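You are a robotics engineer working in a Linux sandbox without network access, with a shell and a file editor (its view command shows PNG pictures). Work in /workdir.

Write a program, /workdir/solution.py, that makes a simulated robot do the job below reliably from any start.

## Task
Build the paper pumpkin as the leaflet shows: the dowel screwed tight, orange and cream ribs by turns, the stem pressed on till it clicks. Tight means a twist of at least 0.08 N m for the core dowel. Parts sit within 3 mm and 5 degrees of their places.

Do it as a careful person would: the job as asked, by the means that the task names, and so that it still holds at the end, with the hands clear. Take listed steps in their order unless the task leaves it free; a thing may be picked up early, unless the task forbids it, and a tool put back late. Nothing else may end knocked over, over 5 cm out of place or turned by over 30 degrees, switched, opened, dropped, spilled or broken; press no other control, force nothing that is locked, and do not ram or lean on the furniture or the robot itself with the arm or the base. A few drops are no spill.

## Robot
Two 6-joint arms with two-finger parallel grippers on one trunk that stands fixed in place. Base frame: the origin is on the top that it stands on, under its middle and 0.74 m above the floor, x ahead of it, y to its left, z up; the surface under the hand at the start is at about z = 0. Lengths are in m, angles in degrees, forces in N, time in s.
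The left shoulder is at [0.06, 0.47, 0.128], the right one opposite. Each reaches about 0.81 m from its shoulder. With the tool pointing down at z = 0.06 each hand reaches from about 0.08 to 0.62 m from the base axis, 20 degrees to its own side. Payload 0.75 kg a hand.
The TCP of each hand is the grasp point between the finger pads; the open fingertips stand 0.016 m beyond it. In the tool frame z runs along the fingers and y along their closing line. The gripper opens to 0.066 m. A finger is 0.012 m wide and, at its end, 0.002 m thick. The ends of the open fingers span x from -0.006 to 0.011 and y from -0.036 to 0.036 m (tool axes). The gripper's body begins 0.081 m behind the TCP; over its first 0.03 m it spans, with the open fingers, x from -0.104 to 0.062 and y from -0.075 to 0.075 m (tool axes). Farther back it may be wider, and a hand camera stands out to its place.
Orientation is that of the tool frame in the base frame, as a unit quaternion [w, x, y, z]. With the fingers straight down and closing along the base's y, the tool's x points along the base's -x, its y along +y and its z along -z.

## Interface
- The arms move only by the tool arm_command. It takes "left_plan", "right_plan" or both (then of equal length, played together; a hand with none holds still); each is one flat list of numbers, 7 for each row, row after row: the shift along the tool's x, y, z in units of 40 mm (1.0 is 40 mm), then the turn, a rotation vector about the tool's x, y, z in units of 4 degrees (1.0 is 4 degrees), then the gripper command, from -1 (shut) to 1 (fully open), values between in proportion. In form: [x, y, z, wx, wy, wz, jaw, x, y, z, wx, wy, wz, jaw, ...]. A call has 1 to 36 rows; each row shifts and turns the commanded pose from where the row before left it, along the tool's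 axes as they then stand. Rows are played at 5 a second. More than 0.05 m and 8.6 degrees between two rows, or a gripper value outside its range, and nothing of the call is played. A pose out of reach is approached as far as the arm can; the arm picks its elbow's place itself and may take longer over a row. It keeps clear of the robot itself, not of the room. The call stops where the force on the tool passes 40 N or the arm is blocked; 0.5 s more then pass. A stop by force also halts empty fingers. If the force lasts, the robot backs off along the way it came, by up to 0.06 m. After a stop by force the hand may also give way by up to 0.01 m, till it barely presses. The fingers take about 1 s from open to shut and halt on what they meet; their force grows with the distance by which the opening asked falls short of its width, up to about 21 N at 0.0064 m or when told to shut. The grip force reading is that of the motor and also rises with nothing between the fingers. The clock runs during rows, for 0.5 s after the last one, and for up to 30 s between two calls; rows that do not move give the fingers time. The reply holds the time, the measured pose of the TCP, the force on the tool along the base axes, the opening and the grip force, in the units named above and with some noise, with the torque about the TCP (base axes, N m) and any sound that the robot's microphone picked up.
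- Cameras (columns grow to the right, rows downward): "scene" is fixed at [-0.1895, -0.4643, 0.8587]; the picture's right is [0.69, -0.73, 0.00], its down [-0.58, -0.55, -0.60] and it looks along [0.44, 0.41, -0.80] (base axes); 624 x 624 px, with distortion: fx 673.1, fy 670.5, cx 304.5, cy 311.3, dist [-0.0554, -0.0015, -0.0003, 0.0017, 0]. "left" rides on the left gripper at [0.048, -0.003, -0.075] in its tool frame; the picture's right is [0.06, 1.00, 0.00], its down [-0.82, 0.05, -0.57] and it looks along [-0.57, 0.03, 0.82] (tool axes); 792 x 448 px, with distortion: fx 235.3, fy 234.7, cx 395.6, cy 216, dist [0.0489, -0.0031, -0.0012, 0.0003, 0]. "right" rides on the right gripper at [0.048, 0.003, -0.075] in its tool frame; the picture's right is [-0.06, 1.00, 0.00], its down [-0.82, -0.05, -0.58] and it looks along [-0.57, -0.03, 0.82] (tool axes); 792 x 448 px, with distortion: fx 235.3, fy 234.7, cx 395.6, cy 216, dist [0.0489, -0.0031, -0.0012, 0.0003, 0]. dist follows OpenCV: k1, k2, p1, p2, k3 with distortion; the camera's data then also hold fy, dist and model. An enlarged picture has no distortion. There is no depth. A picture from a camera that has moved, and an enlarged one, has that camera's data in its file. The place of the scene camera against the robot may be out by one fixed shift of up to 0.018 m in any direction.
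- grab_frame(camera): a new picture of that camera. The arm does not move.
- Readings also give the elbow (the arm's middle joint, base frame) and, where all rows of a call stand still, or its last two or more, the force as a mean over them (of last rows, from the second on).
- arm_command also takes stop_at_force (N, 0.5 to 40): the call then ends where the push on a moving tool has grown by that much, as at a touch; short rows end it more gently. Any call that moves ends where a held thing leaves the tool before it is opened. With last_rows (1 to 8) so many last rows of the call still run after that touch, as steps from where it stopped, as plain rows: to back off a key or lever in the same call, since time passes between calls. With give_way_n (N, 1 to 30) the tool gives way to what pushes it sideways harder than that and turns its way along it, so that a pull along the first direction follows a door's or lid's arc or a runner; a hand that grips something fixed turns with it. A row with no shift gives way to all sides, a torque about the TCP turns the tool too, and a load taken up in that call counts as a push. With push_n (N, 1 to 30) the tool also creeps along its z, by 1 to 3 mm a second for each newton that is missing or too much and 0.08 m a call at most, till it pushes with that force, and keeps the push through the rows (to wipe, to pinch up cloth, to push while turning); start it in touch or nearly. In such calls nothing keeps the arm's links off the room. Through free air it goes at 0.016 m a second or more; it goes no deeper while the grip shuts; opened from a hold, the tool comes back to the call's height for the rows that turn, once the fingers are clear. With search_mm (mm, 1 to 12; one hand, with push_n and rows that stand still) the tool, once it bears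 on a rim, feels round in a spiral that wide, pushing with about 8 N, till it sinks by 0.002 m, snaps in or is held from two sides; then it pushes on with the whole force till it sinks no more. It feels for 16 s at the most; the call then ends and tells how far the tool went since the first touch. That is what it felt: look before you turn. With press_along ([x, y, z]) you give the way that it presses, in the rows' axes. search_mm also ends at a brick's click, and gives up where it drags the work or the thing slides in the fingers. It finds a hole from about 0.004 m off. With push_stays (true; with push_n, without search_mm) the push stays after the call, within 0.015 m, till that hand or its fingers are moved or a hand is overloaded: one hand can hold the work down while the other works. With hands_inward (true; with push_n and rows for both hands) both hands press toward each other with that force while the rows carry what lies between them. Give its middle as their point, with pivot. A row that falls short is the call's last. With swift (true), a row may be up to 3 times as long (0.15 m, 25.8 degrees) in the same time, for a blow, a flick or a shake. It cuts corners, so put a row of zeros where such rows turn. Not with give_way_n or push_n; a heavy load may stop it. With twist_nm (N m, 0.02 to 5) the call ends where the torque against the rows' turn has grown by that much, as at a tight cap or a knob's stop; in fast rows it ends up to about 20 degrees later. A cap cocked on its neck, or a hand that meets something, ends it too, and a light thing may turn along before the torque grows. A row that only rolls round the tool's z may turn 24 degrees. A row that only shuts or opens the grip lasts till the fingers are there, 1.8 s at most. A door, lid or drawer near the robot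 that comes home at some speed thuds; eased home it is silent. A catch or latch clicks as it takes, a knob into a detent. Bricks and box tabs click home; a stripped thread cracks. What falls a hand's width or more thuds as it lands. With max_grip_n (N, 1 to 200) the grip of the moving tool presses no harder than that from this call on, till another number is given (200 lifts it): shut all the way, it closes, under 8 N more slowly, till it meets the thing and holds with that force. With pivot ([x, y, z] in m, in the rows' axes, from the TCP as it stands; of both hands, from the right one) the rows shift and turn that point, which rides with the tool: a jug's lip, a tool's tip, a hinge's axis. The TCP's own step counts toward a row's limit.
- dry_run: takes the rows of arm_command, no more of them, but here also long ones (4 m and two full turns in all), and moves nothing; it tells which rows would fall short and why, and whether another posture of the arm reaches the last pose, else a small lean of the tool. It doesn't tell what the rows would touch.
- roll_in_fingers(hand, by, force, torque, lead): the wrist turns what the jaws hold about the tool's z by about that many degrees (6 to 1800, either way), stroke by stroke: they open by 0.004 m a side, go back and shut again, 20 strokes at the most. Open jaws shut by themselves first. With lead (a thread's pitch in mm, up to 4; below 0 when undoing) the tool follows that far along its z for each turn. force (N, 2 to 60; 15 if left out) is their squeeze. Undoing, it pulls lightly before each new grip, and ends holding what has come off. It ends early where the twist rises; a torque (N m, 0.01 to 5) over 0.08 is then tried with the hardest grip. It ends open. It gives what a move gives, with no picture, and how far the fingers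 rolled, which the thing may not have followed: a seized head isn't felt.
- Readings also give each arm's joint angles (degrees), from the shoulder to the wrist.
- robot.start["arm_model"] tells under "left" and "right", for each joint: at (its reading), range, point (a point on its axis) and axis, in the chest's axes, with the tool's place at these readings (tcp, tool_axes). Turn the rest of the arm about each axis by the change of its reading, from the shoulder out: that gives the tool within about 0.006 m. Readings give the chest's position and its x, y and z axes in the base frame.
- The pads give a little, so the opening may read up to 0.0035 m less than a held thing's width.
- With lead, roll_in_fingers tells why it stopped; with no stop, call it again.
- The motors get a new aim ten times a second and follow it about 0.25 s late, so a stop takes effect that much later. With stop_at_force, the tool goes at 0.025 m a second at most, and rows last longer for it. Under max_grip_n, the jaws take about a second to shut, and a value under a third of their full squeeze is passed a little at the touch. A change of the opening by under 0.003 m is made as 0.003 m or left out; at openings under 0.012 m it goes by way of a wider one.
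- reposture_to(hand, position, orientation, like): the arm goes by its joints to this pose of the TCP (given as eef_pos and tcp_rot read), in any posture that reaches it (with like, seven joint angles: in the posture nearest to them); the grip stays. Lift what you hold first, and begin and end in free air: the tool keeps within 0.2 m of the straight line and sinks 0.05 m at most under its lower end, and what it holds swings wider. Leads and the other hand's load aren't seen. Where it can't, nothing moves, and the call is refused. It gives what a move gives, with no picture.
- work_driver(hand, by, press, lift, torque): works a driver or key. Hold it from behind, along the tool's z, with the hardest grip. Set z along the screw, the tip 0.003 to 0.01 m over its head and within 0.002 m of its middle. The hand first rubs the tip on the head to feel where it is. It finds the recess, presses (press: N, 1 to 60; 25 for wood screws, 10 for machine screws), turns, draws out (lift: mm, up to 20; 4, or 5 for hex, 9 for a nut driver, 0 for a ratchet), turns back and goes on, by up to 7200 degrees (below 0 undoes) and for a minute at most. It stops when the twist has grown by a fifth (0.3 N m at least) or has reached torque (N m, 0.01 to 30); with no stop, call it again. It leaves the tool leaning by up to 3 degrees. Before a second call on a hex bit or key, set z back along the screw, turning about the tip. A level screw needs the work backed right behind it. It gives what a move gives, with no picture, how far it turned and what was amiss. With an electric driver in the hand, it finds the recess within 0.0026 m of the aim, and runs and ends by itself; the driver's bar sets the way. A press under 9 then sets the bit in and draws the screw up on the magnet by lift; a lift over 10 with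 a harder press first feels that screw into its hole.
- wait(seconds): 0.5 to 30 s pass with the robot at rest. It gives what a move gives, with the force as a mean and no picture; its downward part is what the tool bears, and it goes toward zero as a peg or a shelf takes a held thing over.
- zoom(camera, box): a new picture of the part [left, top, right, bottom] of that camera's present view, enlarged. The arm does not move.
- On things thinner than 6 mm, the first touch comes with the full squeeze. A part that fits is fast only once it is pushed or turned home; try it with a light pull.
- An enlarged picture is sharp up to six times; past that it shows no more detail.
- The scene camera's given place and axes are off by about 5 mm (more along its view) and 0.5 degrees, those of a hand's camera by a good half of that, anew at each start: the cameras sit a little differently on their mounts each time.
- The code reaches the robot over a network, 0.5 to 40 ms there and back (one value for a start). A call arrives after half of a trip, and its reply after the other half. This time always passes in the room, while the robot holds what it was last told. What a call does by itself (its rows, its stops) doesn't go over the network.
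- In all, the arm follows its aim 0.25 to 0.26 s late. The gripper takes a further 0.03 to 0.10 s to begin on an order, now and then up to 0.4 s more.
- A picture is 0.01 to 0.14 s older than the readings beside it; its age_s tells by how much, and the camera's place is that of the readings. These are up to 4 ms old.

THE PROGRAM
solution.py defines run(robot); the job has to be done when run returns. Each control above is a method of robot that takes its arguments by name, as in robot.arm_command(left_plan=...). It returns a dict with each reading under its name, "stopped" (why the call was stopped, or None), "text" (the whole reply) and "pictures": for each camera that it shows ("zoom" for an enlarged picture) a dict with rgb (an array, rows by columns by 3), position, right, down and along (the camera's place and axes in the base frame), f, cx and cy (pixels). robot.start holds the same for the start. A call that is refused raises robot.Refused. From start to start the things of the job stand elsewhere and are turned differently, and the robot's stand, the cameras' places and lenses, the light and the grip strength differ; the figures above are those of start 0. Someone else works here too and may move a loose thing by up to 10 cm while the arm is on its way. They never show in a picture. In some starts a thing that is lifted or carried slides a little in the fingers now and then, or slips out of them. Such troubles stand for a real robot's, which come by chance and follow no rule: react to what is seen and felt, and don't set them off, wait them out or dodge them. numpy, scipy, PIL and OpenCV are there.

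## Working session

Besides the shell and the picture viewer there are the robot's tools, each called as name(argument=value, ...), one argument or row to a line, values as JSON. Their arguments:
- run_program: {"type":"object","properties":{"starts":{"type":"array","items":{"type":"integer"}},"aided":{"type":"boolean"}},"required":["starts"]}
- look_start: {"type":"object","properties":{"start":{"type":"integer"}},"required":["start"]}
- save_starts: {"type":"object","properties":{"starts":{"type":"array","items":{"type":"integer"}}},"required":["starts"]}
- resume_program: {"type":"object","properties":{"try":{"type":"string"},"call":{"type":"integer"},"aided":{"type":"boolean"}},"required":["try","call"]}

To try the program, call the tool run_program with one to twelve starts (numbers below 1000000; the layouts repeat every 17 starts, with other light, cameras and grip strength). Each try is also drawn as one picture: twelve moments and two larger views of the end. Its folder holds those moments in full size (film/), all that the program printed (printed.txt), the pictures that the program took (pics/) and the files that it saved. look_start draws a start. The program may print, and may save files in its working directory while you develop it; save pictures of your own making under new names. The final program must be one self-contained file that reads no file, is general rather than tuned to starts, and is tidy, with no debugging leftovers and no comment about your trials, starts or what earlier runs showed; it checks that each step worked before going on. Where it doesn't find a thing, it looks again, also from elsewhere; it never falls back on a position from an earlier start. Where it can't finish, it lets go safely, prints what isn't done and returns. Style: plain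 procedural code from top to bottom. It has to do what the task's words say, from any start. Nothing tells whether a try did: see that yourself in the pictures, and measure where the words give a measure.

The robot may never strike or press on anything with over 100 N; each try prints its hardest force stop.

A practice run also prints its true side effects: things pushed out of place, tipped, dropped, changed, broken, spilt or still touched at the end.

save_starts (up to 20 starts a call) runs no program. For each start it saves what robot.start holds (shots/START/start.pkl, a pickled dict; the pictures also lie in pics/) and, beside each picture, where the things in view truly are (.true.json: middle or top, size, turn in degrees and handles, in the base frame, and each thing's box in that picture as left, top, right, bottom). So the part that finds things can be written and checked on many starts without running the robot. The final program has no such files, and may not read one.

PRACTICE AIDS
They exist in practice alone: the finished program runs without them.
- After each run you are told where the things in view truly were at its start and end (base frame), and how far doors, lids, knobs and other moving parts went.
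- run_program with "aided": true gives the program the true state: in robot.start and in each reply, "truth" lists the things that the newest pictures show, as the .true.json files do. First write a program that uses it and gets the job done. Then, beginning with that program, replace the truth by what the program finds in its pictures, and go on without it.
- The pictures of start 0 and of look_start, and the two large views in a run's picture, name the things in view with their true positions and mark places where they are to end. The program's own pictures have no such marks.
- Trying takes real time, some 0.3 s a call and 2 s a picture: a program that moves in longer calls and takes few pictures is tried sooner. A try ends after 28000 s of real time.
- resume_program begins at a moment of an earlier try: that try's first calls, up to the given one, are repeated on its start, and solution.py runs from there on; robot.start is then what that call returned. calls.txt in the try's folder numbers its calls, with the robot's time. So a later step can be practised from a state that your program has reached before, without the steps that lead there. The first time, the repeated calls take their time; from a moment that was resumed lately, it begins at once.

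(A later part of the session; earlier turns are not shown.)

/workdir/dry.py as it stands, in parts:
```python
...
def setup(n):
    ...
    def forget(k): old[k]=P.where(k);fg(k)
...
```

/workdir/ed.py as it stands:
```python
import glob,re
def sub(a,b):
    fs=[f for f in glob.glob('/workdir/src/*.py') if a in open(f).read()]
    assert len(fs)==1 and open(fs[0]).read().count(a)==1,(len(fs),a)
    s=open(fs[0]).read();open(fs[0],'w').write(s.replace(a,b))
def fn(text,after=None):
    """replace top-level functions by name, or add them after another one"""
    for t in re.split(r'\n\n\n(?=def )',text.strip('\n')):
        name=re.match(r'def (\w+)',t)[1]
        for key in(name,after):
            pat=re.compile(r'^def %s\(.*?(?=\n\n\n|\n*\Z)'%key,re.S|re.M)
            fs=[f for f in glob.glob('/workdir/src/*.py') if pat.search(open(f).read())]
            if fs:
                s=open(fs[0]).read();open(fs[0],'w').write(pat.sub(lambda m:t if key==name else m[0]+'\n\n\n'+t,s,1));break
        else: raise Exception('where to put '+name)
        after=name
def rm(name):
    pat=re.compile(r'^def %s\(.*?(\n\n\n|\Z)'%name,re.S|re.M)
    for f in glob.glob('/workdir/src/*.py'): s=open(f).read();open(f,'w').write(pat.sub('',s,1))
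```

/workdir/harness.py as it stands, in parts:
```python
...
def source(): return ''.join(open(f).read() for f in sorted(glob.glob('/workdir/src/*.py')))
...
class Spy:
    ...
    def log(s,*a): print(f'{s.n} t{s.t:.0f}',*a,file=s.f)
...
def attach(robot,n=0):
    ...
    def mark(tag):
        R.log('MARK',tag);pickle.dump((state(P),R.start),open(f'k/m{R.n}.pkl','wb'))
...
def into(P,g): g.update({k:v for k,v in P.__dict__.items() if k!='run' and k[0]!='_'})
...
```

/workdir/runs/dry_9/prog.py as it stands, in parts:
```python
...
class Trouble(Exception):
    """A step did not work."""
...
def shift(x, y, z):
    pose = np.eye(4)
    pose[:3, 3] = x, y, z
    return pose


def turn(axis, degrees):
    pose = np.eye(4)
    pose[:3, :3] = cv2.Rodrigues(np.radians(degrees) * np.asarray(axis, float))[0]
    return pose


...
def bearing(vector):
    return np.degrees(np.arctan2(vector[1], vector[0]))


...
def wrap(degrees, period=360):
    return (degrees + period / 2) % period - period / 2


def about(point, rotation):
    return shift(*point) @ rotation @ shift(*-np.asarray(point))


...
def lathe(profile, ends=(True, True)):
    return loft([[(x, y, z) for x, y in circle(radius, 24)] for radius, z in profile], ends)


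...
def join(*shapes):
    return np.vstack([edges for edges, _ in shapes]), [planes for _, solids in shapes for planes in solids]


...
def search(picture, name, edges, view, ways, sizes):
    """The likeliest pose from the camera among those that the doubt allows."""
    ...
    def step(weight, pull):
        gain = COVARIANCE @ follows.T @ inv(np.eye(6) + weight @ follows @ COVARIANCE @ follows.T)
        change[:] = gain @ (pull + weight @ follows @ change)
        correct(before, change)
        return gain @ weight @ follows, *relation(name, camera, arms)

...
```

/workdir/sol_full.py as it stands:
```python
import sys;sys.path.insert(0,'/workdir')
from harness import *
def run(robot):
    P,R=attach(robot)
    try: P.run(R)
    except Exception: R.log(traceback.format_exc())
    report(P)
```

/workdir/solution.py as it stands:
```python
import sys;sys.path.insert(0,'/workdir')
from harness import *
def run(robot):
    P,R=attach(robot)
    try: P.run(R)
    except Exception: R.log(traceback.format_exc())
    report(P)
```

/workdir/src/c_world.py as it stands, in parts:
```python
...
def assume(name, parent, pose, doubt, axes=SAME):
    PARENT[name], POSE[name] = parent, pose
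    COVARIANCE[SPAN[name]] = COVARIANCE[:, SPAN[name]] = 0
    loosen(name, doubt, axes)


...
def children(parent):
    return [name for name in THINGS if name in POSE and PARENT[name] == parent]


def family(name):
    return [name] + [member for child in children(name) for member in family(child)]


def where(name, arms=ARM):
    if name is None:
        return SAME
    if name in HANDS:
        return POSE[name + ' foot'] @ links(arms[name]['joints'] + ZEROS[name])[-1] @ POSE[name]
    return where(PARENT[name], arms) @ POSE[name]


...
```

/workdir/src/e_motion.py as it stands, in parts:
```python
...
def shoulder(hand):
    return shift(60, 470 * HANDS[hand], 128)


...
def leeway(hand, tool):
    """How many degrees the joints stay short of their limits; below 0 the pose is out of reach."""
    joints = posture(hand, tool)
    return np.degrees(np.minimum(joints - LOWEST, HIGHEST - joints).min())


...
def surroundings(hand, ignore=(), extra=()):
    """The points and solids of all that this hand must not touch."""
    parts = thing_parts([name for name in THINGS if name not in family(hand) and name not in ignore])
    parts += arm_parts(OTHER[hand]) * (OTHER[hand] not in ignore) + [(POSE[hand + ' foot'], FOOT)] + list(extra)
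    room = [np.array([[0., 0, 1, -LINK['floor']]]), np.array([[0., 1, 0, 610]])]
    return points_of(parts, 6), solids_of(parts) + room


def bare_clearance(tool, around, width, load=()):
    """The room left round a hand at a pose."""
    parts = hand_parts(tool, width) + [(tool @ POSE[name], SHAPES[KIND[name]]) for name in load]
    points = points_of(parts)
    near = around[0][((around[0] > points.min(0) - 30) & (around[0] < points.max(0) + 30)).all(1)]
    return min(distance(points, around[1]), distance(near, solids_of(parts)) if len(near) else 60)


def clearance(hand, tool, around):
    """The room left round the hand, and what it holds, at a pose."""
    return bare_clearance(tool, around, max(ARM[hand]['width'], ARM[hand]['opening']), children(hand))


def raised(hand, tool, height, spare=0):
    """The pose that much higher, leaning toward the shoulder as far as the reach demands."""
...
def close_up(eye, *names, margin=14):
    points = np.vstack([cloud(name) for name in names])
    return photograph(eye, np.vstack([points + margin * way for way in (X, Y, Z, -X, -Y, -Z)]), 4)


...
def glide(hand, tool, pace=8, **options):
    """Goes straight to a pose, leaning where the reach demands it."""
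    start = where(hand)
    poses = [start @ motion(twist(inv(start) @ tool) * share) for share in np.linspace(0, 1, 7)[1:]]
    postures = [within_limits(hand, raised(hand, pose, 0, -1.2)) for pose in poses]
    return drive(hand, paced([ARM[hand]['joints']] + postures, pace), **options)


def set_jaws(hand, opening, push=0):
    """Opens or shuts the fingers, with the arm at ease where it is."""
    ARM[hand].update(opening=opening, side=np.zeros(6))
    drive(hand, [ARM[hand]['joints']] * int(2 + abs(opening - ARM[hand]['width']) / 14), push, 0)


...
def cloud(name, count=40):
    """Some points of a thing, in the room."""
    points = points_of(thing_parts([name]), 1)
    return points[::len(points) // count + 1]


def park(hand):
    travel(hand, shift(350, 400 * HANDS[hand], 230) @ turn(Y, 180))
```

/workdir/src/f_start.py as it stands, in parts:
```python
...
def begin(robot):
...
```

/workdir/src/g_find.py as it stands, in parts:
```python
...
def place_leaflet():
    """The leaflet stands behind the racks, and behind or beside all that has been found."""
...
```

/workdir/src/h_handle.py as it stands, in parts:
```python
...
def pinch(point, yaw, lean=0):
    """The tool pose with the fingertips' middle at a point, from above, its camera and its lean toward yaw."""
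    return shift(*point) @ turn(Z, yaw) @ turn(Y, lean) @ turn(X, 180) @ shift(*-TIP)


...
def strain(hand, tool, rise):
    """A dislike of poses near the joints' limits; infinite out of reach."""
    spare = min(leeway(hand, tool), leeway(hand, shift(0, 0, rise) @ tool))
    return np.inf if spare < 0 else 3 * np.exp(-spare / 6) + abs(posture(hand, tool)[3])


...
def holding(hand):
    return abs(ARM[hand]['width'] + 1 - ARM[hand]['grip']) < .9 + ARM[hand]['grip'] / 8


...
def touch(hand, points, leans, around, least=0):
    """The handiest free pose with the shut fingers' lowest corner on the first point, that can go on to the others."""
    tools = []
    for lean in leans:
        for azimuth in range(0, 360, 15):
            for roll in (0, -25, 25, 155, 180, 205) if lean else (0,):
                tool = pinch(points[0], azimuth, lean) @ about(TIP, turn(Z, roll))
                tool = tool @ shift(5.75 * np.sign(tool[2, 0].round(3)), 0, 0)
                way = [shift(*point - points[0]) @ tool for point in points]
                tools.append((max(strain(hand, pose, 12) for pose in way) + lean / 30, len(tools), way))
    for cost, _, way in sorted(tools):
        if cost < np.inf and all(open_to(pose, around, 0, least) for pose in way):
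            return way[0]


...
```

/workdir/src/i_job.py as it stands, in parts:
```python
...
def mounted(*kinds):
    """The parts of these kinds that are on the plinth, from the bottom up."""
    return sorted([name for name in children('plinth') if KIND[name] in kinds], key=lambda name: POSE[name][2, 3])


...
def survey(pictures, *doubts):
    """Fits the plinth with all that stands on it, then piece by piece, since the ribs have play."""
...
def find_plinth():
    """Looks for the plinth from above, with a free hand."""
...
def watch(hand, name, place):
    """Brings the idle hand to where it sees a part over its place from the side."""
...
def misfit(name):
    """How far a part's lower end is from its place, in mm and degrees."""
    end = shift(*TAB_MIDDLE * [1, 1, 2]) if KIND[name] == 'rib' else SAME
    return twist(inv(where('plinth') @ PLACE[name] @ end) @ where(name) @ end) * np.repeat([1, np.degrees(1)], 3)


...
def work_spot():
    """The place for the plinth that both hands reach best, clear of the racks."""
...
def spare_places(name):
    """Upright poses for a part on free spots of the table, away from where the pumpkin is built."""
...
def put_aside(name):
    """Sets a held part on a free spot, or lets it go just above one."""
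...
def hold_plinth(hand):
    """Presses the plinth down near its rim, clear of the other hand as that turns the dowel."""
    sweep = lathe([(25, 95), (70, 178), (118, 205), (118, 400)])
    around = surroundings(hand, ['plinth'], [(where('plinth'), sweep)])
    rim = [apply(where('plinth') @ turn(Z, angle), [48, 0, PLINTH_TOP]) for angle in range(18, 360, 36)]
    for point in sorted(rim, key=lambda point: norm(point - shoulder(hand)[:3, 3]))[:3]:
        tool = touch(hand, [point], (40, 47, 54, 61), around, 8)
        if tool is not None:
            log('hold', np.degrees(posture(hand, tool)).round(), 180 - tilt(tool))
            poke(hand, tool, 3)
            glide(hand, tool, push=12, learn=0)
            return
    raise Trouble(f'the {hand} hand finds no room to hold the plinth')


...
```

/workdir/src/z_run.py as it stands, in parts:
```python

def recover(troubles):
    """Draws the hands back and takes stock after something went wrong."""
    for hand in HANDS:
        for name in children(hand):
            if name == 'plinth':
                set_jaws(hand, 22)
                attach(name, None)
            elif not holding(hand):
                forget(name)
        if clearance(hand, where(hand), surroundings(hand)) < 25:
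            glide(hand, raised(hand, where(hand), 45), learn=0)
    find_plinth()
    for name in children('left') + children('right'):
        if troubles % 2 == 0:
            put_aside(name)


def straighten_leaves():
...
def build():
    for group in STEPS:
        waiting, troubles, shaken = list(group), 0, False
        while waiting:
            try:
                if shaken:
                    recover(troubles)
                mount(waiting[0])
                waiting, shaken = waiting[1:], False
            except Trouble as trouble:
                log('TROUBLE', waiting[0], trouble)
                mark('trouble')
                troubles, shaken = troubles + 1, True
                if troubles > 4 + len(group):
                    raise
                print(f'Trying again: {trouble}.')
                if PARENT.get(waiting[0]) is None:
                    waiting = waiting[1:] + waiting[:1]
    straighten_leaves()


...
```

```bash
cd /workdir && cat mock.py dry.py dryall.sh show.py lg.py st.py; nproc; free -g
```

```text
"""kinematic mock robot for dry runs: python3 mock.py runs solution.py in /tmp/mock"""
from harness import *
class Mock:
    class Refused(Exception):pass
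    def __init__(s,start=0):
        s.K=K=load();s.start=pickle.load(open(f'/workdir/shots/{start}/start.pkl','rb'));s.T={h:K.reading(s.start,h) for h in K.HANDS};s.w=dict(left=66,right=66);s.t=0;s.stop=lambda h:0;s.each=lambda h,q:0
    def reply(s,text=''):
        K=s.K;r=dict(time=s.t,text=text,stopped=None,pictures={})
        for h in K.HANDS:
            T=K.shoulder(h)@s.T[h]
            r.update({h+'_eef_pos':T[:3,3]/1e3,h+'_tcp_rot':np.roll(K.Rotation.from_matrix(T[:3,:3]).as_quat(),1),h+'_gripper_width':s.w[h]/1e3,h+'_ft_force':[0,0,0],h+'_ft_torque':[0,0,0],h+'_joint angles':[0]*7,h+'_grip_force':0})
        return r
    def arm_command(s,**a):
        K=s.K;text=''
        for h in K.HANDS:
            if h+'_plan' not in a:continue
            rows=np.reshape(a[h+'_plan'],(-1,7));assert len(rows)<=36
            for r in rows:
                assert K.norm(r[:3])*40<=50 and K.norm(r[3:6])*4<=(24 if not abs(r[:5]).any() else 8.6)
                s.T[h]=s.T[h]@K.motion(np.r_[r[:3]*40,np.radians(r[3:6]*4)]);q=K.joints_for(s.T[h]);d=np.degrees(q);s.w[h]=max((r[6]+1)*33,s.stop(h));s.each(h,q)
                if d[2]<28.5 or d[2]>153 or d[4]>127 or abs(d[5])>175: text='out of reach '+str(d.round())
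        s.t+=.5+.2*len(rows);return s.reply(text)
    def reposture_to(s,**a): return s.reply()
    def wait(s,seconds): return s.reply()
if __name__=='__main__':
    os.makedirs('/tmp/mock',exist_ok=True);os.chdir('/tmp/mock');import runpy;m=Mock();runpy.run_path('/workdir/solution.py')['run'](m);print('ok',m.t)
"""planning dry run on the true layouts: dry.py starts..."""
from mock import *
import json
def layout(P,n):
    T={}
    for f in glob.glob(f'/workdir/shots/{n}/pics/*.true.json'):
        for t in json.load(open(f))['things']: T[t['name'],tuple(t['centre'])]=t
    g=lambda k:[t for t in T.values() if k in t['name']];c=lambda t:np.array(t['centre'])*1e3
    t=g('plinth')[0];P.POSE['plinth']=P.shift(*c(t)[:2],0)@P.turn(P.Z,t['yaw'])
    for h,k in(('left','orange'),('right','cream')):
        P.stock_rack(h);r=g(k);P.POSE[h+' rack']=P.shift(*np.mean([c(t) for t in r],0)[:2],0)@P.turn(P.Z,r[0]['yaw'])@P.shift(-52*P.HANDS[h],0,0)
    racks=P.solids_of(P.thing_parts(['left rack','right rack']));out={}
    for name,t,mid in[('crown',g('crown')[0],(0,0,4)),('stem',g('stem')[0],(0,0,17))]+[(l,t,(28,0,4)) for l,t in zip(P.LEAVES,g('pumpkin leaf'))]:
        C=[P.shift(*c(t))@P.turn(P.Z,a)@P.turn(P.Y,t['tilt'])@P.turn(P.Z,t['yaw']-a)@P.shift(*-np.array(mid)) for a in range(0,360,15)]
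        if name=='stem' and t['tilt']>45: C=[min(C,key=lambda T:abs(P.wrap(P.bearing(T[:,2])-{0:-110,9:-30}[n])))]
        out[name]=max(C,key=lambda T:P.distance(P.points_of([(T,P.SHAPES[P.KIND[name]])],1),racks+[np.array([[0,0,1.,0]])]))
    return out
def setup(n):
    m=Mock(n);P,R=attach(m);P.begin(R);P.LINK['floor']=0;true=layout(P,n);rng=np.random.default_rng(n+int(os.environ.get('SEED',0)))
    for h in P.HANDS: P.ZEROS[h]=np.radians(rng.normal(0,[1.3,.5,.4,3.5,2,3.5]));P.POSE[h+' foot']=P.POSE[h+' foot']@P.shift(*rng.normal(0,3,3))
    P.assume('leaflet',None,P.shift(P.points_of(P.thing_parts(['left rack','right rack']))[:,0].max()+20,0,0),np.zeros(6))
    for k,T in true.items():P.assume(k,None,T,np.zeros(6))
    P.softness=lambda *a:(np.zeros(6),np.zeros(6))
    for h in P.HANDS:P.ARM[h]['bias']=np.zeros(6)
    P.place_leaflet();P.LINK['spot']=P.work_spot();P.photograph=lambda *a,**k:None;P.refit=P.survey=P.holding=lambda *a,**k:True;P.mark=lambda *a:None
    fg=P.forget;old={}
    def forget(k): old[k]=P.where(k);fg(k)
    def find(names,places=()):
        for k in names: T=old[k];P.assume(k,None,P.shift(*T[:2,3],18*(P.distance(np.r_[T[:2,3],9][None],P.solids_of(P.thing_parts(['right rack'])))<0))@P.turn(P.Z,P.bearing(T[:,0])),np.zeros(6))
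    P.forget,P.find=forget,find
    ac=m.arm_command
    def arm_command(**a):
        r=ac(**a)
        if 'twist_nm' in a and len(a.get('left_plan',a.get('right_plan')))<100: r.update(stopped='x',text='torque grew');P.POSE['dowel'][2,3]=20
        return r
    m.arm_command=arm_command
    return m,P,R
if __name__=='__main__':
  for n in map(int,sys.argv[1:]):
    os.makedirs(f'/workdir/runs/dry_{n}',exist_ok=True);os.chdir(f'/workdir/runs/dry_{n}');t=time.process_time()
    try:
        m,P,R=setup(n)
        for h in P.HANDS:P.park(h)
        P.build()
        for l in P.LEAVES: P.POSE[l]=P.POSE[l]@P.turn(P.Z,4);P.turn_leaf(l)
        for h in P.HANDS:P.park(h)
        print(n,'ok',round(m.t),'cpu',round(time.process_time()-t),P.where('plinth')[:2,3].round(),flush=True)
    except Exception as e: print(n,repr(e),[f'{f.name}:{f.lineno}' for f in traceback.extract_tb(e.__traceback__)[1:]],flush=True)
cd /workdir; (timeout 560 python3 dry.py 0 1 2 3 4 5 6 7 8 > /tmp/d1 2>&1 & timeout 560 python3 dry.py 9 10 11 12 13 14 15 16 > /tmp/d2 2>&1; wait; cat /tmp/d1 /tmp/d2 | uniq)
# show.py run cols scale ids... (raw pictures; id with suffix o = overlay)
from harness import *
os.system('rm -f v/a.png');run,cols,sc=sys.argv[1],int(sys.argv[2]),float(sys.argv[3]);ims=[]
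for a in sys.argv[4:]:
    if '_' in a: run=a;continue
    d=glob.glob(f'runs/{run}')[0]
    if a.endswith('o') and os.path.exists(f'{d}/o/{a[:-1]}.jpg'): im=cv2.imread(f'{d}/o/{a[:-1]}.jpg')
    else: a=a.rstrip('o');im=base({'rgb':cv2.imdecode(pickle.load(open(f'{d}/k/p{a}.pkl','rb'))[1],1)});cv2.putText(im,a,(3,15),0,.55,(0,0,255),2)
    im=cv2.resize(im,(448,448),interpolation=cv2.INTER_AREA) if im.shape[0]>500 else im;im=cv2.copyMakeBorder(im,0,9,0,400,0)[:448,:792]
    ims.append(cv2.resize(im,None,fx=sc,fy=sc,interpolation=cv2.INTER_AREA))
while len(ims)%cols:ims.append(ims[0]*0)
if os.path.exists('v/a.png'):os.remove('v/a.png')
cv2.imwrite('v/a.png',np.vstack([np.hstack(ims[i:i+cols]) for i in range(0,len(ims),cols)]))
# lg.py run [from] [to] : compact log
import sys,re,glob
for d in sorted(glob.glob('/workdir/runs/'+sys.argv[1])):
    print('==',d.split('/')[-1]);a=int(sys.argv[2]) if len(sys.argv)>2 else 0;b=int(sys.argv[3]) if len(sys.argv)>3 else 1e9
    L=open(d+'/log.txt').read().split('\n');n=0;tr=[]
    if a<0: a+=max(int(m[1]) for l in L if (m:=re.match(r'(\d+) t\d',l)))
    for l in L:
        m=re.match(r'(\d+) t\d+ ',l)
        if m:n=int(m[1])
        if not a<=n<=b or not l.strip() or l.strip()[0] in'~^':continue
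        m=re.match(r'\d+ t\d+ track (\d+) (\w)\w+ (.*?) (none|[\d.]+) \d+ \[',l)
        if m: tr.append(f"{m[1]+m[2]+':' if not tr or m[1]!=last else ''}{m[3][:2]}{m[4][2:] if m[4][0]=='0' else m[4][0]}");last=m[1];continue
        if tr:print('   ',' '.join(tr));tr=[]
        l=re.sub(r'( / )?(hardest press[^/]*|stops so far: \d+|; the commanded pose is now the measured one)','',l)
        if l.endswith('arm_command ') or ' zeros ' in l:continue
        l=re.sub(r'(\d\.\d)\d+',r'\1',l);l=re.sub(r' +',' ',l).replace('[ ','[').replace(' ]',']').replace('. ',' ').replace('.]',']')
        print(l[:230])
    if tr:print('   ',' '.join(tr))
import sys,glob,re
for d in sorted(glob.glob('/workdir/runs/'+sys.argv[1])):
    out=[];h=[];m=0;ho=0
    for l in open(d+'/log.txt'):
        if re.match(r'\d+ t\d+ miss',l):m+=1
        if re.match(r'\d+ t\d+ hover',l):ho+=1
        if (x:=re.match(r'\d+ t\d+ in (\[.*?\])',l)):h.append(x[1])
        if (x:=re.search(r'(RESULT|TROUBLE) (\w)(\w)',l)): out.append(f"{x[2]+x[3]}:{m}/{len(set(h))}{'+'*ho}{'!' if x[1][0]=='T' else ''}");h=[];m=ho=0
    print(d.split('_')[-1],' '.join(out))
2
               total        used        free      shared  buff/cache   available
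Mem:               3           0           3           0           0           3
Swap:              0           0           0
```

View /workdir/start0/pics/000_scene.png

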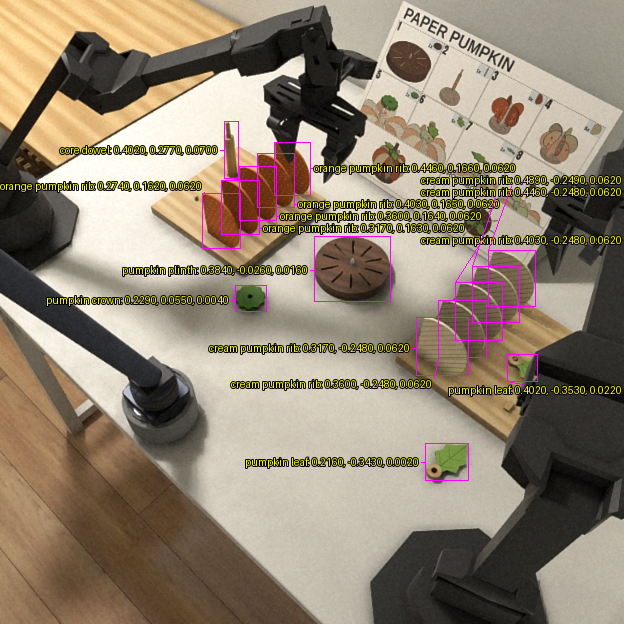

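```bash
cd /workdir && cat > an30.py <<'EOF'
from dry import *
os.makedirs('/tmp/x',exist_ok=True);os.chdir('/tmp/x')
for n in map(int,sys.argv[1:]):
    m,P,R=setup(n);into(P,globals())
    POSE['plinth']=shift(*LINK['spot'],0)@turn(Z,bearing(POSE['plinth'][:,0]))
    if norm(cloud('crown')[:,:2]-LINK['spot'],axis=1).min()<125: POSE['crown']=spare_places('crown')[0]
    assume('dowel','plinth',shift(0,0,20),np.zeros(6))
    out=[]
    for hand in ('right','left'):
        sweep = lathe([(25, 95), (70, 178), (118, 205), (118, 400)])
        around = surroundings(hand, ['plinth',OTHER[hand]], [(where('plinth'), sweep)])
        best=[]
        for ang in range(0,360,36):
            p=np.r_[LINK['spot'],20]+48*turn(Z,ang)[:3,0]
            for lean in (40,47,54,61,68):
                for az in range(ang-60,ang+61,15):
                    for roll in (0,-25,25,-60,60,155,180,205):
                        tool=pinch(p,az,lean)@about(TIP,turn(Z,roll));tool=tool@shift(5.75*np.sign(tool[2,0].round(3)),0,0)
                        if leeway(hand,tool)>0: best.append((round(bare_clearance(tool,around,0),1),ang,az,lean,roll,round(leeway(hand,tool))))
        out.append((hand,sum(b[0]>8 for b in best),[tuple(map(float,b)) for b in sorted(best)[-1:]]))
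    print(n,LINK['spot'],out,flush=True)
EOF
(python3 an30.py 0 1 2 3 4 5 6 7 8 > /tmp/a & python3 an30.py 9 10 11 12 13 14 15 16 > /tmp/b; wait; cat /tmp/a /tmp/b)
```

```text
0 [215   0] [('right', np.int64(120), [(18.4, 324.0, 354.0, 54.0, 60.0, 11.0)]), ('left', np.int64(58), [(18.0, 36.0, 6.0, 54.0, -60.0, 12.0)])]
1 [215 -10] [('right', np.int64(117), [(18.4, 324.0, 369.0, 54.0, 60.0, 3.0)]), ('left', np.int64(35), [(18.0, 36.0, 6.0, 54.0, -60.0, 10.0)])]
2 [215   0] [('right', np.int64(110), [(18.4, 324.0, 354.0, 54.0, 60.0, 13.0)]), ('left', np.int64(44), [(18.0, 36.0, 6.0, 54.0, -60.0, 11.0)])]
3 [215   0] [('right', np.int64(112), [(18.4, 324.0, 339.0, 54.0, 60.0, 21.0)]), ('left', np.int64(42), [(18.0, 0.0, 30.0, 54.0, -60.0, 19.0)])]
4 [215   0] [('right', np.int64(111), [(18.4, 324.0, 354.0, 54.0, 60.0, 12.0)]), ('left', np.int64(42), [(18.0, 0.0, 15.0, 54.0, -60.0, 11.0)])]
5 [215  -5] [('right', np.int64(120), [(18.4, 324.0, 354.0, 54.0, 60.0, 13.0)]), ('left', np.int64(45), [(18.0, 0.0, 15.0, 54.0, -60.0, 9.0)])]
6 [215   5] [('right', np.int64(126), [(18.4, 324.0, 354.0, 54.0, 60.0, 12.0)]), ('left', np.int64(48), [(18.0, 0.0, 15.0, 54.0, -60.0, 12.0)])]
7 [215 -10] [('right', np.int64(91), [(18.4, 324.0, 324.0, 54.0, 60.0, 30.0)]), ('left', np.int64(29), [(16.5, 0.0, 30.0, 54.0, -60.0, 19.0)])]
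8 [215   0] [('right', np.int64(112), [(18.4, 324.0, 354.0, 54.0, 60.0, 12.0)]), ('left', np.int64(54), [(18.0, 36.0, 6.0, 54.0, -60.0, 10.0)])]
9 [215   0] [('right', np.int64(117), [(18.4, 324.0, 354.0, 54.0, 60.0, 10.0)]), ('left', np.int64(47), [(18.0, 36.0, 6.0, 54.0, -60.0, 12.0)])]
10 [215   0] [('right', np.int64(137), [(18.4, 324.0, 354.0, 54.0, 60.0, 12.0)]), ('left', np.int64(44), [(18.0, 0.0, 15.0, 54.0, -60.0, 10.0)])]
11 [215   0] [('right', np.int64(112), [(18.4, 324.0, 354.0, 54.0, 60.0, 14.0)]), ('left', np.int64(43), [(18.0, 0.0, 15.0, 54.0, -60.0, 12.0)])]
12 [215   0] [('right', np.int64(120), [(18.4, 324.0, 369.0, 54.0, 60.0, 2.0)]), ('left', np.int64(33), [(16.3, 0.0, 15.0, 54.0, -60.0, 12.0)])]
13 [215   0] [('right', np.int64(117), [(18.4, 324.0, 354.0, 54.0, 60.0, 12.0)]), ('left', np.int64(54), [(18.0, 36.0, 6.0, 54.0, -60.0, 12.0)])]
14 [215   0] [('right', np.int64(97), [(18.4, 324.0, 339.0, 54.0, 60.0, 22.0)]), ('left', np.int64(48), [(18.0, 0.0, 30.0, 54.0, -60.0, 19.0)])]
15 [215   5] [('right', np.int64(127), [(18.4, 324.0, 354.0, 54.0, 60.0, 12.0)]), ('left', np.int64(46), [(18.0, 0.0, 15.0, 54.0, -60.0, 10.0)])]
16 [215   0] [('right', np.int64(117), [(18.4, 324.0, 354.0, 54.0, 60.0, 13.0)]), ('left', np.int64(53), [(18.0, 36.0, 6.0, 54.0, -60.0, 13.0)])]
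```

```bash
cd /workdir && python3 - <<'EOF'
from ed import *
sub("for roll in (0, -25, 25, 155, 180, 205) if lean else (0,):","for roll in (0, -25, 25, -50, 50, 155, 180, 205) if lean else (0,):")
sub("tools.append((max(strain(hand, pose, 12) for pose in way) + lean / 30, len(tools), way))","dislike = lean / 30 + abs(wrap(roll, 180)) / 60\n                tools.append((max(strain(hand, pose, 12) for pose in way) + dislike, len(tools), way))")
sub("key=lambda point: norm(point - shoulder(hand)[:3, 3]))[:3]:","key=lambda point: norm(point - shoulder(hand)[:3, 3]))[:6]:")
EOF
time sh dryall.sh
```

```text
0 ok 558 cpu 35 [215.   0.]
1 ok 521 cpu 29 [215. -10.]
2 ok 521 cpu 35 [215.   0.]
3 ok 530 cpu 28 [215.   0.]
4 ok 507 cpu 28 [215.   0.]
5 ok 532 cpu 33 [215.  -5.]
6 ok 542 cpu 32 [215.   5.]
7 ok 514 cpu 30 [215. -10.]
8 ok 537 cpu 37 [215.   0.]
9 ok 526 cpu 39 [215.   0.]
10 ok 510 cpu 29 [215.   0.]
11 ok 520 cpu 24 [215.   0.]
12 ok 563 cpu 42 [215.   0.]
13 ok 545 cpu 34 [215.   0.]
14 ok 547 cpu 39 [215.   0.]
15 ok 548 cpu 30 [215.   5.]
16 ok 543 cpu 23 [215.   0.]
real	4m50.087s
user	9m7.992s
sys	0m0.472s
```

```bash
cd /workdir && python3 - <<'EOF'
from ed import *
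fn('''
def persist(step, *arguments):
    """Takes a step, and tries it twice more if it goes wrong."""
    for _ in range(2):
        try:
            return step(*arguments)
        except Trouble as trouble:
            log('TROUBLE', step.__name__, trouble)
            print(f'Trying again: {trouble}.')
    return step(*arguments)


def clear_away(hand):
    """Sets down what the hand still holds, and takes the hand away."""
    draw_back(hand)
    for name in children(hand):
        put_aside(name)
    ARM[hand]['opening'] = 66
    park(hand)


def run(robot):
    begin(robot)
    try:
        persist(park, 'right')
        for hand in HANDS:
            persist(calibrate, hand)
            persist(park, hand)
        place_leaflet()
        LINK.update(floor=0, spot=work_spot())
        mark('cal')
        persist(find, ['crown', *LEAVES, 'stem'])
        mark('found')
        build()
        persist(straighten_leaves)
        persist(check_all)
        print('The pumpkin is built.')
    except (Trouble, robot.Refused) as trouble:
        log('GIVE UP', __import__('traceback').format_exc())
        missing = [name for group in STEPS for name in group if name not in DONE]
        print(f'Giving up: {trouble}. Not done: {", ".join(missing) or "the last check"}.')
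    for hand in sorted(HANDS, key=lambda side: -where(side)[2, 3]):
        try:
            persist(clear_away, hand)
        except (Trouble, robot.Refused) as trouble:
            print(f'The {hand} hand is not clear: {trouble}.')
''',after='build')
fn('''
def draw_back(hand):
    """Checks what the hand holds, and lifts it out of tight places."""
    for name in children(hand):
        if name == 'plinth':
            set_jaws(hand, 22)
            attach(name, None)
        elif not holding(hand):
            forget(name)
    if clearance(hand, where(hand), surroundings(hand)) < 25:
        glide(hand, raised(hand, where(hand), 45), learn=0)


def check_all():
    """Looks the whole pumpkin over."""
    for hand in HANDS:
        watch(hand, 'stem', PLACE['stem'])
    if not survey([close_up(eye, *family('plinth')) for eye in HANDS], 2, 6, 30):
        raise Trouble('the pumpkin does not look as it should')
    log('FINAL', *[misfit(name) for name in mounted('rib', 'crown', 'leaf', 'stem')])
    for name in mounted('rib', 'crown', 'leaf'):
        if norm(misfit(name)[:3]) > 3 or norm(misfit(name)[3:]) > 5:
            raise Trouble(f'the {name} does not sit in its place')
''',after='recover')
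fn('''
def recover(troubles):
    """Draws the hands back and takes stock after something went wrong."""
    for hand in HANDS:
        draw_back(hand)
    find_plinth()
    for name in children('left') + children('right'):
        if troubles % 2 == 0:
            put_aside(name)
''')
sub("waiting = waiting[1:] + waiting[:1]\n    straighten_leaves()\n","waiting = waiting[1:] + waiting[:1]\n")
EOF
cat > build.py <<'EOF'
"""writes the final, self-contained program: python3 build.py [out]"""
import sys,re,harness
L=[l for l in harness.source().split('\n') if not(re.match(r'\s*((if .*|else): )?(log|mark)\(',l) or l.endswith('# log'))]
s=re.sub(r'\n{4,}','\n\n\n','\n'.join(L)).rstrip('\n')+'\n';compile(s,'s','exec')
assert not re.search(r'(?<![\w.])(log|mark|tw|fmt)\(',s)
open(sys.argv[1] if len(sys.argv)>1 else '/workdir/solution.py','w').write(s);print(len(s.split('\n')),'lines; longest',max(map(len,s.split('\n'))))
EOF
python3 build.py /tmp/s.py; cp sol_full.py solution.py; python3 dry.py 3
```

```text
1755 lines; longest 129
3 ok 530 cpu 32 [215.   0.]
```

run_program(
  starts=[0,1,3,7,12,14],
)

```text
start 0: the program ran to its end; ended at 1018 s after 671 calls; force stops 0; side effects: none; picture: runs/040_start0/film.png
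truly, at the start (base frame, m): pumpkin plinth middle [0.384, -0.026, 0.016], turned -70.0 degrees; orange pumpkin rib middle [0.274, 0.162, 0.062], turned -89.0 degrees; cream pumpkin rib middle [0.317, -0.248, 0.062], turned -90.0 degrees; orange pumpkin rib middle [0.317, 0.163, 0.062], turned -89.0 degrees; cream pumpkin rib middle [0.36, -0.248, 0.062], turned -90.0 degrees; orange pumpkin rib middle [0.36, 0.164, 0.062], turned -89.0 degrees; cream pumpkin rib middle [0.403, -0.248, 0.062], turned -90.0 degrees; orange pumpkin rib middle [0.403, 0.165, 0.062], turned -89.0 degrees; cream pumpkin rib middle [0.446, -0.248, 0.062], turned -90.0 degrees; orange pumpkin rib middle [0.446, 0.166, 0.062], turned -89.0 degrees; cream pumpkin rib middle [0.489, -0.249, 0.062], turned -90.0 degrees; pumpkin crown middle [0.229, 0.055, 0.004], turned -142.0 degrees; pumpkin leaf middle [0.216, -0.343, 0.002], turned -9.0 degrees; pumpkin leaf middle [0.402, -0.353, 0.022], turned -90.0 degrees; core dowel middle [0.402, 0.277, 0.07], turned 91.0 degrees; pumpkin stem middle [0.495, -0.436, 0.01], turned 177.0 degrees
truly, at the end (base frame, m): pumpkin plinth middle [0.209, 0.009, 0.016], turned -151.0 degrees; orange pumpkin rib middle [0.188, -0.038, 0.064], turned -115.0 degrees; cream pumpkin rib middle [0.262, 0.003, 0.064], turned -6.0 degrees; orange pumpkin rib middle [0.158, 0.015, 0.064], turned 173.0 degrees; cream pumpkin rib middle [0.22, -0.042, 0.064], turned -79.0 degrees; orange pumpkin rib middle [0.248, -0.027, 0.064], turned -43.0 degrees; cream pumpkin rib middle [0.171, 0.044, 0.064], turned 137.0 degrees; orange pumpkin rib middle [0.255, 0.034, 0.064], turned 29.0 degrees; cream pumpkin rib middle [0.164, -0.016, 0.064], turned -151.0 degrees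; orange pumpkin rib middle [0.199, 0.06, 0.064], turned 101.0 degrees; cream pumpkin rib middle [0.232, 0.056, 0.064], turned 65.0 degrees; pumpkin crown middle [0.21, 0.009, 0.124], turned -151.0 degrees; pumpkin leaf middle [0.191, -0.012, 0.14], turned -132.0 degrees; pumpkin leaf middle [0.238, 0.006, 0.132], turned -6.0 degrees; core dowel middle [0.209, 0.009, 0.086], turned -44.0 degrees; pumpkin stem middle [0.209, 0.009, 0.162], turned 29.0 degrees
Trying again: the plinth is not where it was.
Trying again: the leaf 1 is not on the pumpkin.

start 1: the program ran to its end; ended at 1138 s after 752 calls; force stops 2, the hardest at 40 N; side effects: none; picture: runs/040_start1/film.png
truly, at the start (base frame, m): pumpkin plinth middle [0.309, -0.056, 0.016], turned -103.0 degrees; orange pumpkin rib middle [0.237, 0.142, 0.062], turned -88.0 degrees; cream pumpkin rib middle [0.221, -0.268, 0.062], turned -81.0 degrees; orange pumpkin rib middle [0.28, 0.144, 0.062], turned -88.0 degrees; cream pumpkin rib middle [0.264, -0.261, 0.062], turned -81.0 degrees; orange pumpkin rib middle [0.323, 0.145, 0.062], turned -88.0 degrees; cream pumpkin rib middle [0.306, -0.254, 0.062], turned -81.0 degrees; orange pumpkin rib middle [0.366, 0.146, 0.062], turned -88.0 degrees; cream pumpkin rib middle [0.349, -0.248, 0.062], turned -81.0 degrees; orange pumpkin rib middle [0.409, 0.148, 0.062], turned -88.0 degrees; cream pumpkin rib middle [0.391, -0.241, 0.062], turned -81.0 degrees; pumpkin crown middle [0.24, 0.311, 0.018], turned -3.0 degrees; pumpkin leaf middle [0.245, -0.444, 0.014], turned -83.0 degrees; pumpkin leaf middle [0.322, -0.358, 0.022], turned -81.0 degrees; core dowel middle [0.364, 0.259, 0.07], turned 92.0 degrees; pumpkin stem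 middle [0.482, -0.39, 0.017], turned 81.0 degrees
truly, at the end (base frame, m): pumpkin plinth middle [0.204, -0.004, 0.016], turned 105.0 degrees; orange pumpkin rib middle [0.16, -0.033, 0.064], turned -147.0 degrees; cream pumpkin rib middle [0.152, -0.002, 0.064], turned 178.0 degrees; orange pumpkin rib middle [0.256, -0.006, 0.064], turned -3.0 degrees; cream pumpkin rib middle [0.244, -0.037, 0.064], turned -39.0 degrees; orange pumpkin rib middle [0.163, 0.029, 0.064], turned 141.0 degrees; cream pumpkin rib middle [0.247, 0.024, 0.064], turned 33.0 degrees; orange pumpkin rib middle [0.225, 0.044, 0.064], turned 69.0 degrees; cream pumpkin rib middle [0.187, 0.045, 0.064], turned 105.0 degrees; orange pumpkin rib middle [0.22, -0.054, 0.064], turned -74.0 degrees; cream pumpkin rib middle [0.186, -0.053, 0.064], turned -110.0 degrees; pumpkin crown middle [0.204, -0.004, 0.124], turned 179.0 degrees; pumpkin leaf middle [0.227, 0.012, 0.132], turned 35.0 degrees; pumpkin leaf middle [0.203, -0.032, 0.139], turned -91.0 degrees; core dowel middle [0.204, -0.004, 0.086], turned -119.0 degrees; pumpkin stem middle [0.204, -0.004, 0.162], turned 134.0 degrees
Trying again: the dowel does not get tight.
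Trying again: the cream rib 1 does not go in.
Trying again: the right arm was stopped (stopped in row 5 (right hand): the force on the tool passed its limit at 40 N (the readings are from after the stop); the commanded pose is now the measured one).
Trying again: the right arm was stopped (stopped in row 5 (right hand): the force on the tool passed its limit at 40 N (the readings are from after the stop); the commanded pose is now the measured one).
The pumpkin is built.

start 3: the program ran to its end; ended at 986 s after 661 calls; force stops 1, the hardest at 52 N; side effects: none; picture: runs/040_start3/film.png
truly, at the start (base frame, m): pumpkin plinth middle [0.28, -0.028, 0.016], turned -66.0 degrees; orange pumpkin rib middle [0.237, 0.158, 0.062], turned -90.0 degrees; cream pumpkin rib middle [0.237, -0.248, 0.062], turned -90.0 degrees; orange pumpkin rib middle [0.28, 0.158, 0.062], turned -90.0 degrees; cream pumpkin rib middle [0.28, -0.248, 0.062], turned -90.0 degrees; orange pumpkin rib middle [0.323, 0.158, 0.062], turned -90.0 degrees; cream pumpkin rib middle [0.323, -0.248, 0.062], turned -90.0 degrees; orange pumpkin rib middle [0.366, 0.158, 0.062], turned -90.0 degrees; cream pumpkin rib middle [0.366, -0.248, 0.062], turned -90.0 degrees; orange pumpkin rib middle [0.409, 0.158, 0.062], turned -90.0 degrees; cream pumpkin rib middle [0.409, -0.248, 0.062], turned -90.0 degrees; pumpkin crown middle [0.402, 0.326, 0.018], turned 22.0 degrees; pumpkin leaf middle [0.205, -0.38, 0.014], turned -53.0 degrees; pumpkin leaf middle [0.323, -0.353, 0.022], turned -90.0 degrees; core dowel middle [0.368, 0.27, 0.07], turned 90.0 degrees; pumpkin stem middle [0.396, -0.428, 0.017], turned 126.0 degrees
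truly, at the end (base frame, m): pumpkin plinth middle [0.223, 0.008, 0.016], turned -77.0 degrees; orange pumpkin rib middle [0.178, -0.019, 0.064], turned -149.0 degrees; cream pumpkin rib middle [0.264, -0.025, 0.064], turned -41.0 degrees; orange pumpkin rib middle [0.275, 0.003, 0.064], turned -6.0 degrees; cream pumpkin rib middle [0.171, 0.013, 0.064], turned 175.0 degrees; orange pumpkin rib middle [0.234, -0.043, 0.064], turned -78.0 degrees; cream pumpkin rib middle [0.268, 0.034, 0.064], turned 31.0 degrees; orange pumpkin rib middle [0.243, 0.056, 0.064], turned 67.0 degrees; cream pumpkin rib middle [0.202, -0.04, 0.064], turned -113.0 degrees; orange pumpkin rib middle [0.183, 0.042, 0.064], turned 139.0 degrees; cream pumpkin rib middle [0.214, 0.06, 0.064], turned 103.0 degrees; pumpkin crown middle [0.223, 0.008, 0.124], turned -77.0 degrees; pumpkin leaf middle [0.247, 0.022, 0.132], turned 30.0 degrees; pumpkin leaf middle [0.221, -0.021, 0.139], turned -93.0 degrees; core dowel middle [0.223, 0.008, 0.086], turned 24.0 degrees; pumpkin stem middle [0.223, 0.008, 0.162], turned -164.0 degrees
Trying again: the right arm was stopped (stopped in row 5 (right hand): the force on the tool passed its limit at 52 N (the readings are from after the stop); the commanded pose is now the measured one).
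The pumpkin is built.

start 7: the program ran to its end; ended at 901 s after 627 calls; force stops 0; side effects: none; picture: runs/040_start7/film.png
truly, at the start (base frame, m): pumpkin plinth middle [0.283, -0.025, 0.016], turned -104.0 degrees; orange pumpkin rib middle [0.217, 0.144, 0.062], turned -80.0 degrees; cream pumpkin rib middle [0.21, -0.258, 0.062], turned -87.0 degrees; orange pumpkin rib middle [0.259, 0.151, 0.062], turned -80.0 degrees; cream pumpkin rib middle [0.253, -0.256, 0.062], turned -87.0 degrees; orange pumpkin rib middle [0.301, 0.159, 0.062], turned -80.0 degrees; cream pumpkin rib middle [0.296, -0.254, 0.062], turned -87.0 degrees; orange pumpkin rib middle [0.344, 0.166, 0.062], turned -80.0 degrees; cream pumpkin rib middle [0.339, -0.252, 0.062], turned -87.0 degrees; orange pumpkin rib middle [0.386, 0.174, 0.062], turned -80.0 degrees; cream pumpkin rib middle [0.382, -0.25, 0.062], turned -87.0 degrees; pumpkin crown middle [0.201, 0.319, 0.015], turned -21.0 degrees; pumpkin leaf middle [0.222, -0.368, 0.022], turned 176.0 degrees; pumpkin leaf middle [0.301, -0.359, 0.022], turned -87.0 degrees; core dowel middle [0.326, 0.277, 0.07], turned 100.0 degrees; pumpkin stem middle [0.359, -0.454, 0.017], turned -114.0 degrees
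truly, at the end (base frame, m): pumpkin plinth middle [0.217, -0.007, 0.016], turned -123.0 degrees; orange pumpkin rib middle [0.168, -0.026, 0.064], turned -159.0 degrees; cream pumpkin rib middle [0.25, -0.048, 0.064], turned -51.0 degrees; orange pumpkin rib middle [0.266, -0.023, 0.064], turned -15.0 degrees; cream pumpkin rib middle [0.265, 0.012, 0.064], turned 21.0 degrees; orange pumpkin rib middle [0.245, 0.037, 0.064], turned 57.0 degrees; cream pumpkin rib middle [0.166, 0.006, 0.064], turned 165.0 degrees; orange pumpkin rib middle [0.184, 0.033, 0.064], turned 129.0 degrees; cream pumpkin rib middle [0.217, 0.045, 0.064], turned 93.0 degrees; orange pumpkin rib middle [0.22, -0.059, 0.064], turned -86.0 degrees; cream pumpkin rib middle [0.189, -0.051, 0.064], turned -122.0 degrees; pumpkin crown middle [0.217, -0.007, 0.124], turned 130.0 degrees; pumpkin leaf middle [0.189, -0.01, 0.14], turned -175.0 degrees; pumpkin leaf middle [0.235, -0.029, 0.132], turned -50.0 degrees; core dowel middle [0.217, -0.007, 0.086], turned 2.0 degrees; pumpkin stem middle [0.217, -0.007, 0.162], turned -55.0 degrees
The pumpkin is built.

start 12: the program ran to its end; ended at 646 s after 381 calls; force stops 1, the hardest at 40 N; side effects: none; picture: runs/040_start12/film.png
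truly, at the start (base frame, m): pumpkin plinth middle [0.292, -0.06, 0.016], turned -73.0 degrees; orange pumpkin rib middle [0.214, 0.174, 0.062], turned -106.0 degrees; cream pumpkin rib middle [0.238, -0.245, 0.062], turned -98.0 degrees; orange pumpkin rib middle [0.255, 0.162, 0.062], turned -106.0 degrees; cream pumpkin rib middle [0.28, -0.251, 0.062], turned -98.0 degrees; orange pumpkin rib middle [0.296, 0.151, 0.062], turned -106.0 degrees; cream pumpkin rib middle [0.323, -0.257, 0.062], turned -98.0 degrees; orange pumpkin rib middle [0.338, 0.139, 0.062], turned -106.0 degrees; cream pumpkin rib middle [0.365, -0.263, 0.062], turned -98.0 degrees; orange pumpkin rib middle [0.379, 0.128, 0.062], turned -106.0 degrees; cream pumpkin rib middle [0.408, -0.269, 0.062], turned -98.0 degrees; pumpkin crown middle [0.273, 0.066, 0.004], turned -160.0 degrees; pumpkin leaf middle [0.171, -0.334, 0.002], turned 114.0 degrees; pumpkin leaf middle [0.308, -0.361, 0.022], turned -98.0 degrees; core dowel middle [0.37, 0.247, 0.07], turned 74.0 degrees; pumpkin stem middle [0.383, -0.341, 0.035], turned -119.0 degrees
truly, at the end (base frame, m): pumpkin plinth middle [0.22, -0.011, 0.016], turned -116.0 degrees; orange pumpkin rib middle [0.175, -0.038, 0.064], turned -152.0 degrees; cream pumpkin rib middle [0.238, -0.245, 0.062], turned -98.0 degrees; orange pumpkin rib middle [0.182, 0.025, 0.064], turned 136.0 degrees; cream pumpkin rib middle [0.28, -0.251, 0.062], turned -98.0 degrees; orange pumpkin rib middle [0.271, -0.021, 0.064], turned -8.0 degrees; cream pumpkin rib middle [0.323, -0.257, 0.062], turned -98.0 degrees; orange pumpkin rib middle [0.097, -0.008, 0.002], turned 23.0 degrees; cream pumpkin rib middle [0.365, -0.263, 0.062], turned -98.0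 degrees; orange pumpkin rib middle [0.282, 0.048, 0.021], turned -7.0 degrees; cream pumpkin rib middle [0.408, -0.269, 0.062], turned -98.0 degrees; pumpkin crown middle [0.065, 0.181, 0.004], turned 171.0 degrees; pumpkin leaf middle [0.171, -0.334, 0.002], turned 114.0 degrees; pumpkin leaf middle [0.308, -0.361, 0.022], turned -98.0 degrees; core dowel middle [0.22, -0.011, 0.086], turned 3.0 degrees; pumpkin stem middle [0.383, -0.341, 0.035], turned -119.0 degrees
Trying again: the orange rib 3 does not sit in its place.
Trying again: the left arm was stopped (stopped in row 23 (left hand): the force on the tool passed its limit at 40 N (the readings are from after the stop); the commanded pose is now the measured one).
Trying again: the orange rib 4 is not to be found.
Trying again: the orange rib 3 is not to be found.
Trying again: the orange rib 4 is not to be found.
Trying again: the orange rib 3 is not to be found.
Trying again: the orange rib 4 is not to be found.
Trying again: the orange rib 3 is not to be found.
Trying again: the orange rib 4 is not to be found.
Giving up: the orange rib 3 is not to be found. Not done: orange rib 3, orange rib 4, cream rib 1, cream rib 2, cream rib 3, cream rib 4, cream rib 5, crown, leaf 1, leaf 2, stem.

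start 14: the program ran to its end; ended at 327 s after 174 calls; force stops 0; side effects: none; picture: runs/040_start14/film.png
truly, at the start (base frame, m): pumpkin plinth middle [0.337, -0.057, 0.016], turned -98.0 degrees; orange pumpkin rib middle [0.228, 0.166, 0.062], turned -92.0 degrees; cream pumpkin rib middle [0.193, -0.286, 0.062], turned -69.0 degrees; orange pumpkin rib middle [0.271, 0.165, 0.062], turned -92.0 degrees; cream pumpkin rib middle [0.233, -0.271, 0.062], turned -69.0 degrees; orange pumpkin rib middle [0.314, 0.163, 0.062], turned -92.0 degrees; cream pumpkin rib middle [0.273, -0.255, 0.062], turned -69.0 degrees; orange pumpkin rib middle [0.357, 0.161, 0.062], turned -92.0 degrees; cream pumpkin rib middle [0.313, -0.239, 0.062], turned -69.0 degrees; orange pumpkin rib middle [0.4, 0.159, 0.062], turned -92.0 degrees; cream pumpkin rib middle [0.353, -0.223, 0.062], turned -69.0 degrees; pumpkin crown middle [0.314, 0.078, 0.004], turned -104.0 degrees; pumpkin leaf middle [0.219, -0.474, 0.01], turned -91.0 degrees; pumpkin leaf middle [0.311, -0.353, 0.022], turned -69.0 degrees; core dowel middle [0.364, 0.273, 0.07], turned 88.0 degrees; pumpkin stem middle [0.395, -0.359, 0.035], turned 7.0 degrees
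truly, at the end (base frame, m): pumpkin plinth middle [0.216, -0.001, 0.016], turned -98.0 degrees; orange pumpkin rib middle [0.228, 0.166, 0.062], turned -92.0 degrees; cream pumpkin rib middle [0.193, -0.286, 0.062], turned -69.0 degrees; orange pumpkin rib middle [0.271, 0.165, 0.062], turned -92.0 degrees; cream pumpkin rib middle [0.233, -0.271, 0.062], turned -69.0 degrees; orange pumpkin rib middle [0.314, 0.163, 0.062], turned -92.0 degrees; cream pumpkin rib middle [0.273, -0.255, 0.062], turned -69.0 degrees; orange pumpkin rib middle [0.357, 0.161, 0.062], turned -92.0 degrees; cream pumpkin rib middle [0.313, -0.239, 0.062], turned -69.0 degrees; orange pumpkin rib middle [0.4, 0.159, 0.062], turned -92.0 degrees; cream pumpkin rib middle [0.353, -0.223, 0.062], turned -69.0 degrees; pumpkin crown middle [0.06, 0.179, 0.004], turned -128.0 degrees; pumpkin leaf middle [0.219, -0.474, 0.01], turned -91.0 degrees; pumpkin leaf middle [0.311, -0.353, 0.022], turned -69.0 degrees; core dowel middle [0.216, -0.001, 0.089], turned 54.0 degrees; pumpkin stem middle [0.395, -0.359, 0.035], turned 7.0 degrees
Trying again: the right hand has no free way.
Trying again: the left hand finds no room to hold the plinth.
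Trying again: the left hand finds no room to hold the plinth.
Trying again: the left hand finds no room to hold the plinth.
Trying again: the left hand finds no room to hold the plinth.
Giving up: the left hand finds no room to hold the plinth. Not done: dowel, orange rib 1, orange rib 2, orange rib 3, orange rib 4, orange rib 5, cream rib 1, cream rib 2, cream rib 3, cream rib 4, cream rib 5, crown, leaf 1, leaf 2, stem.
```

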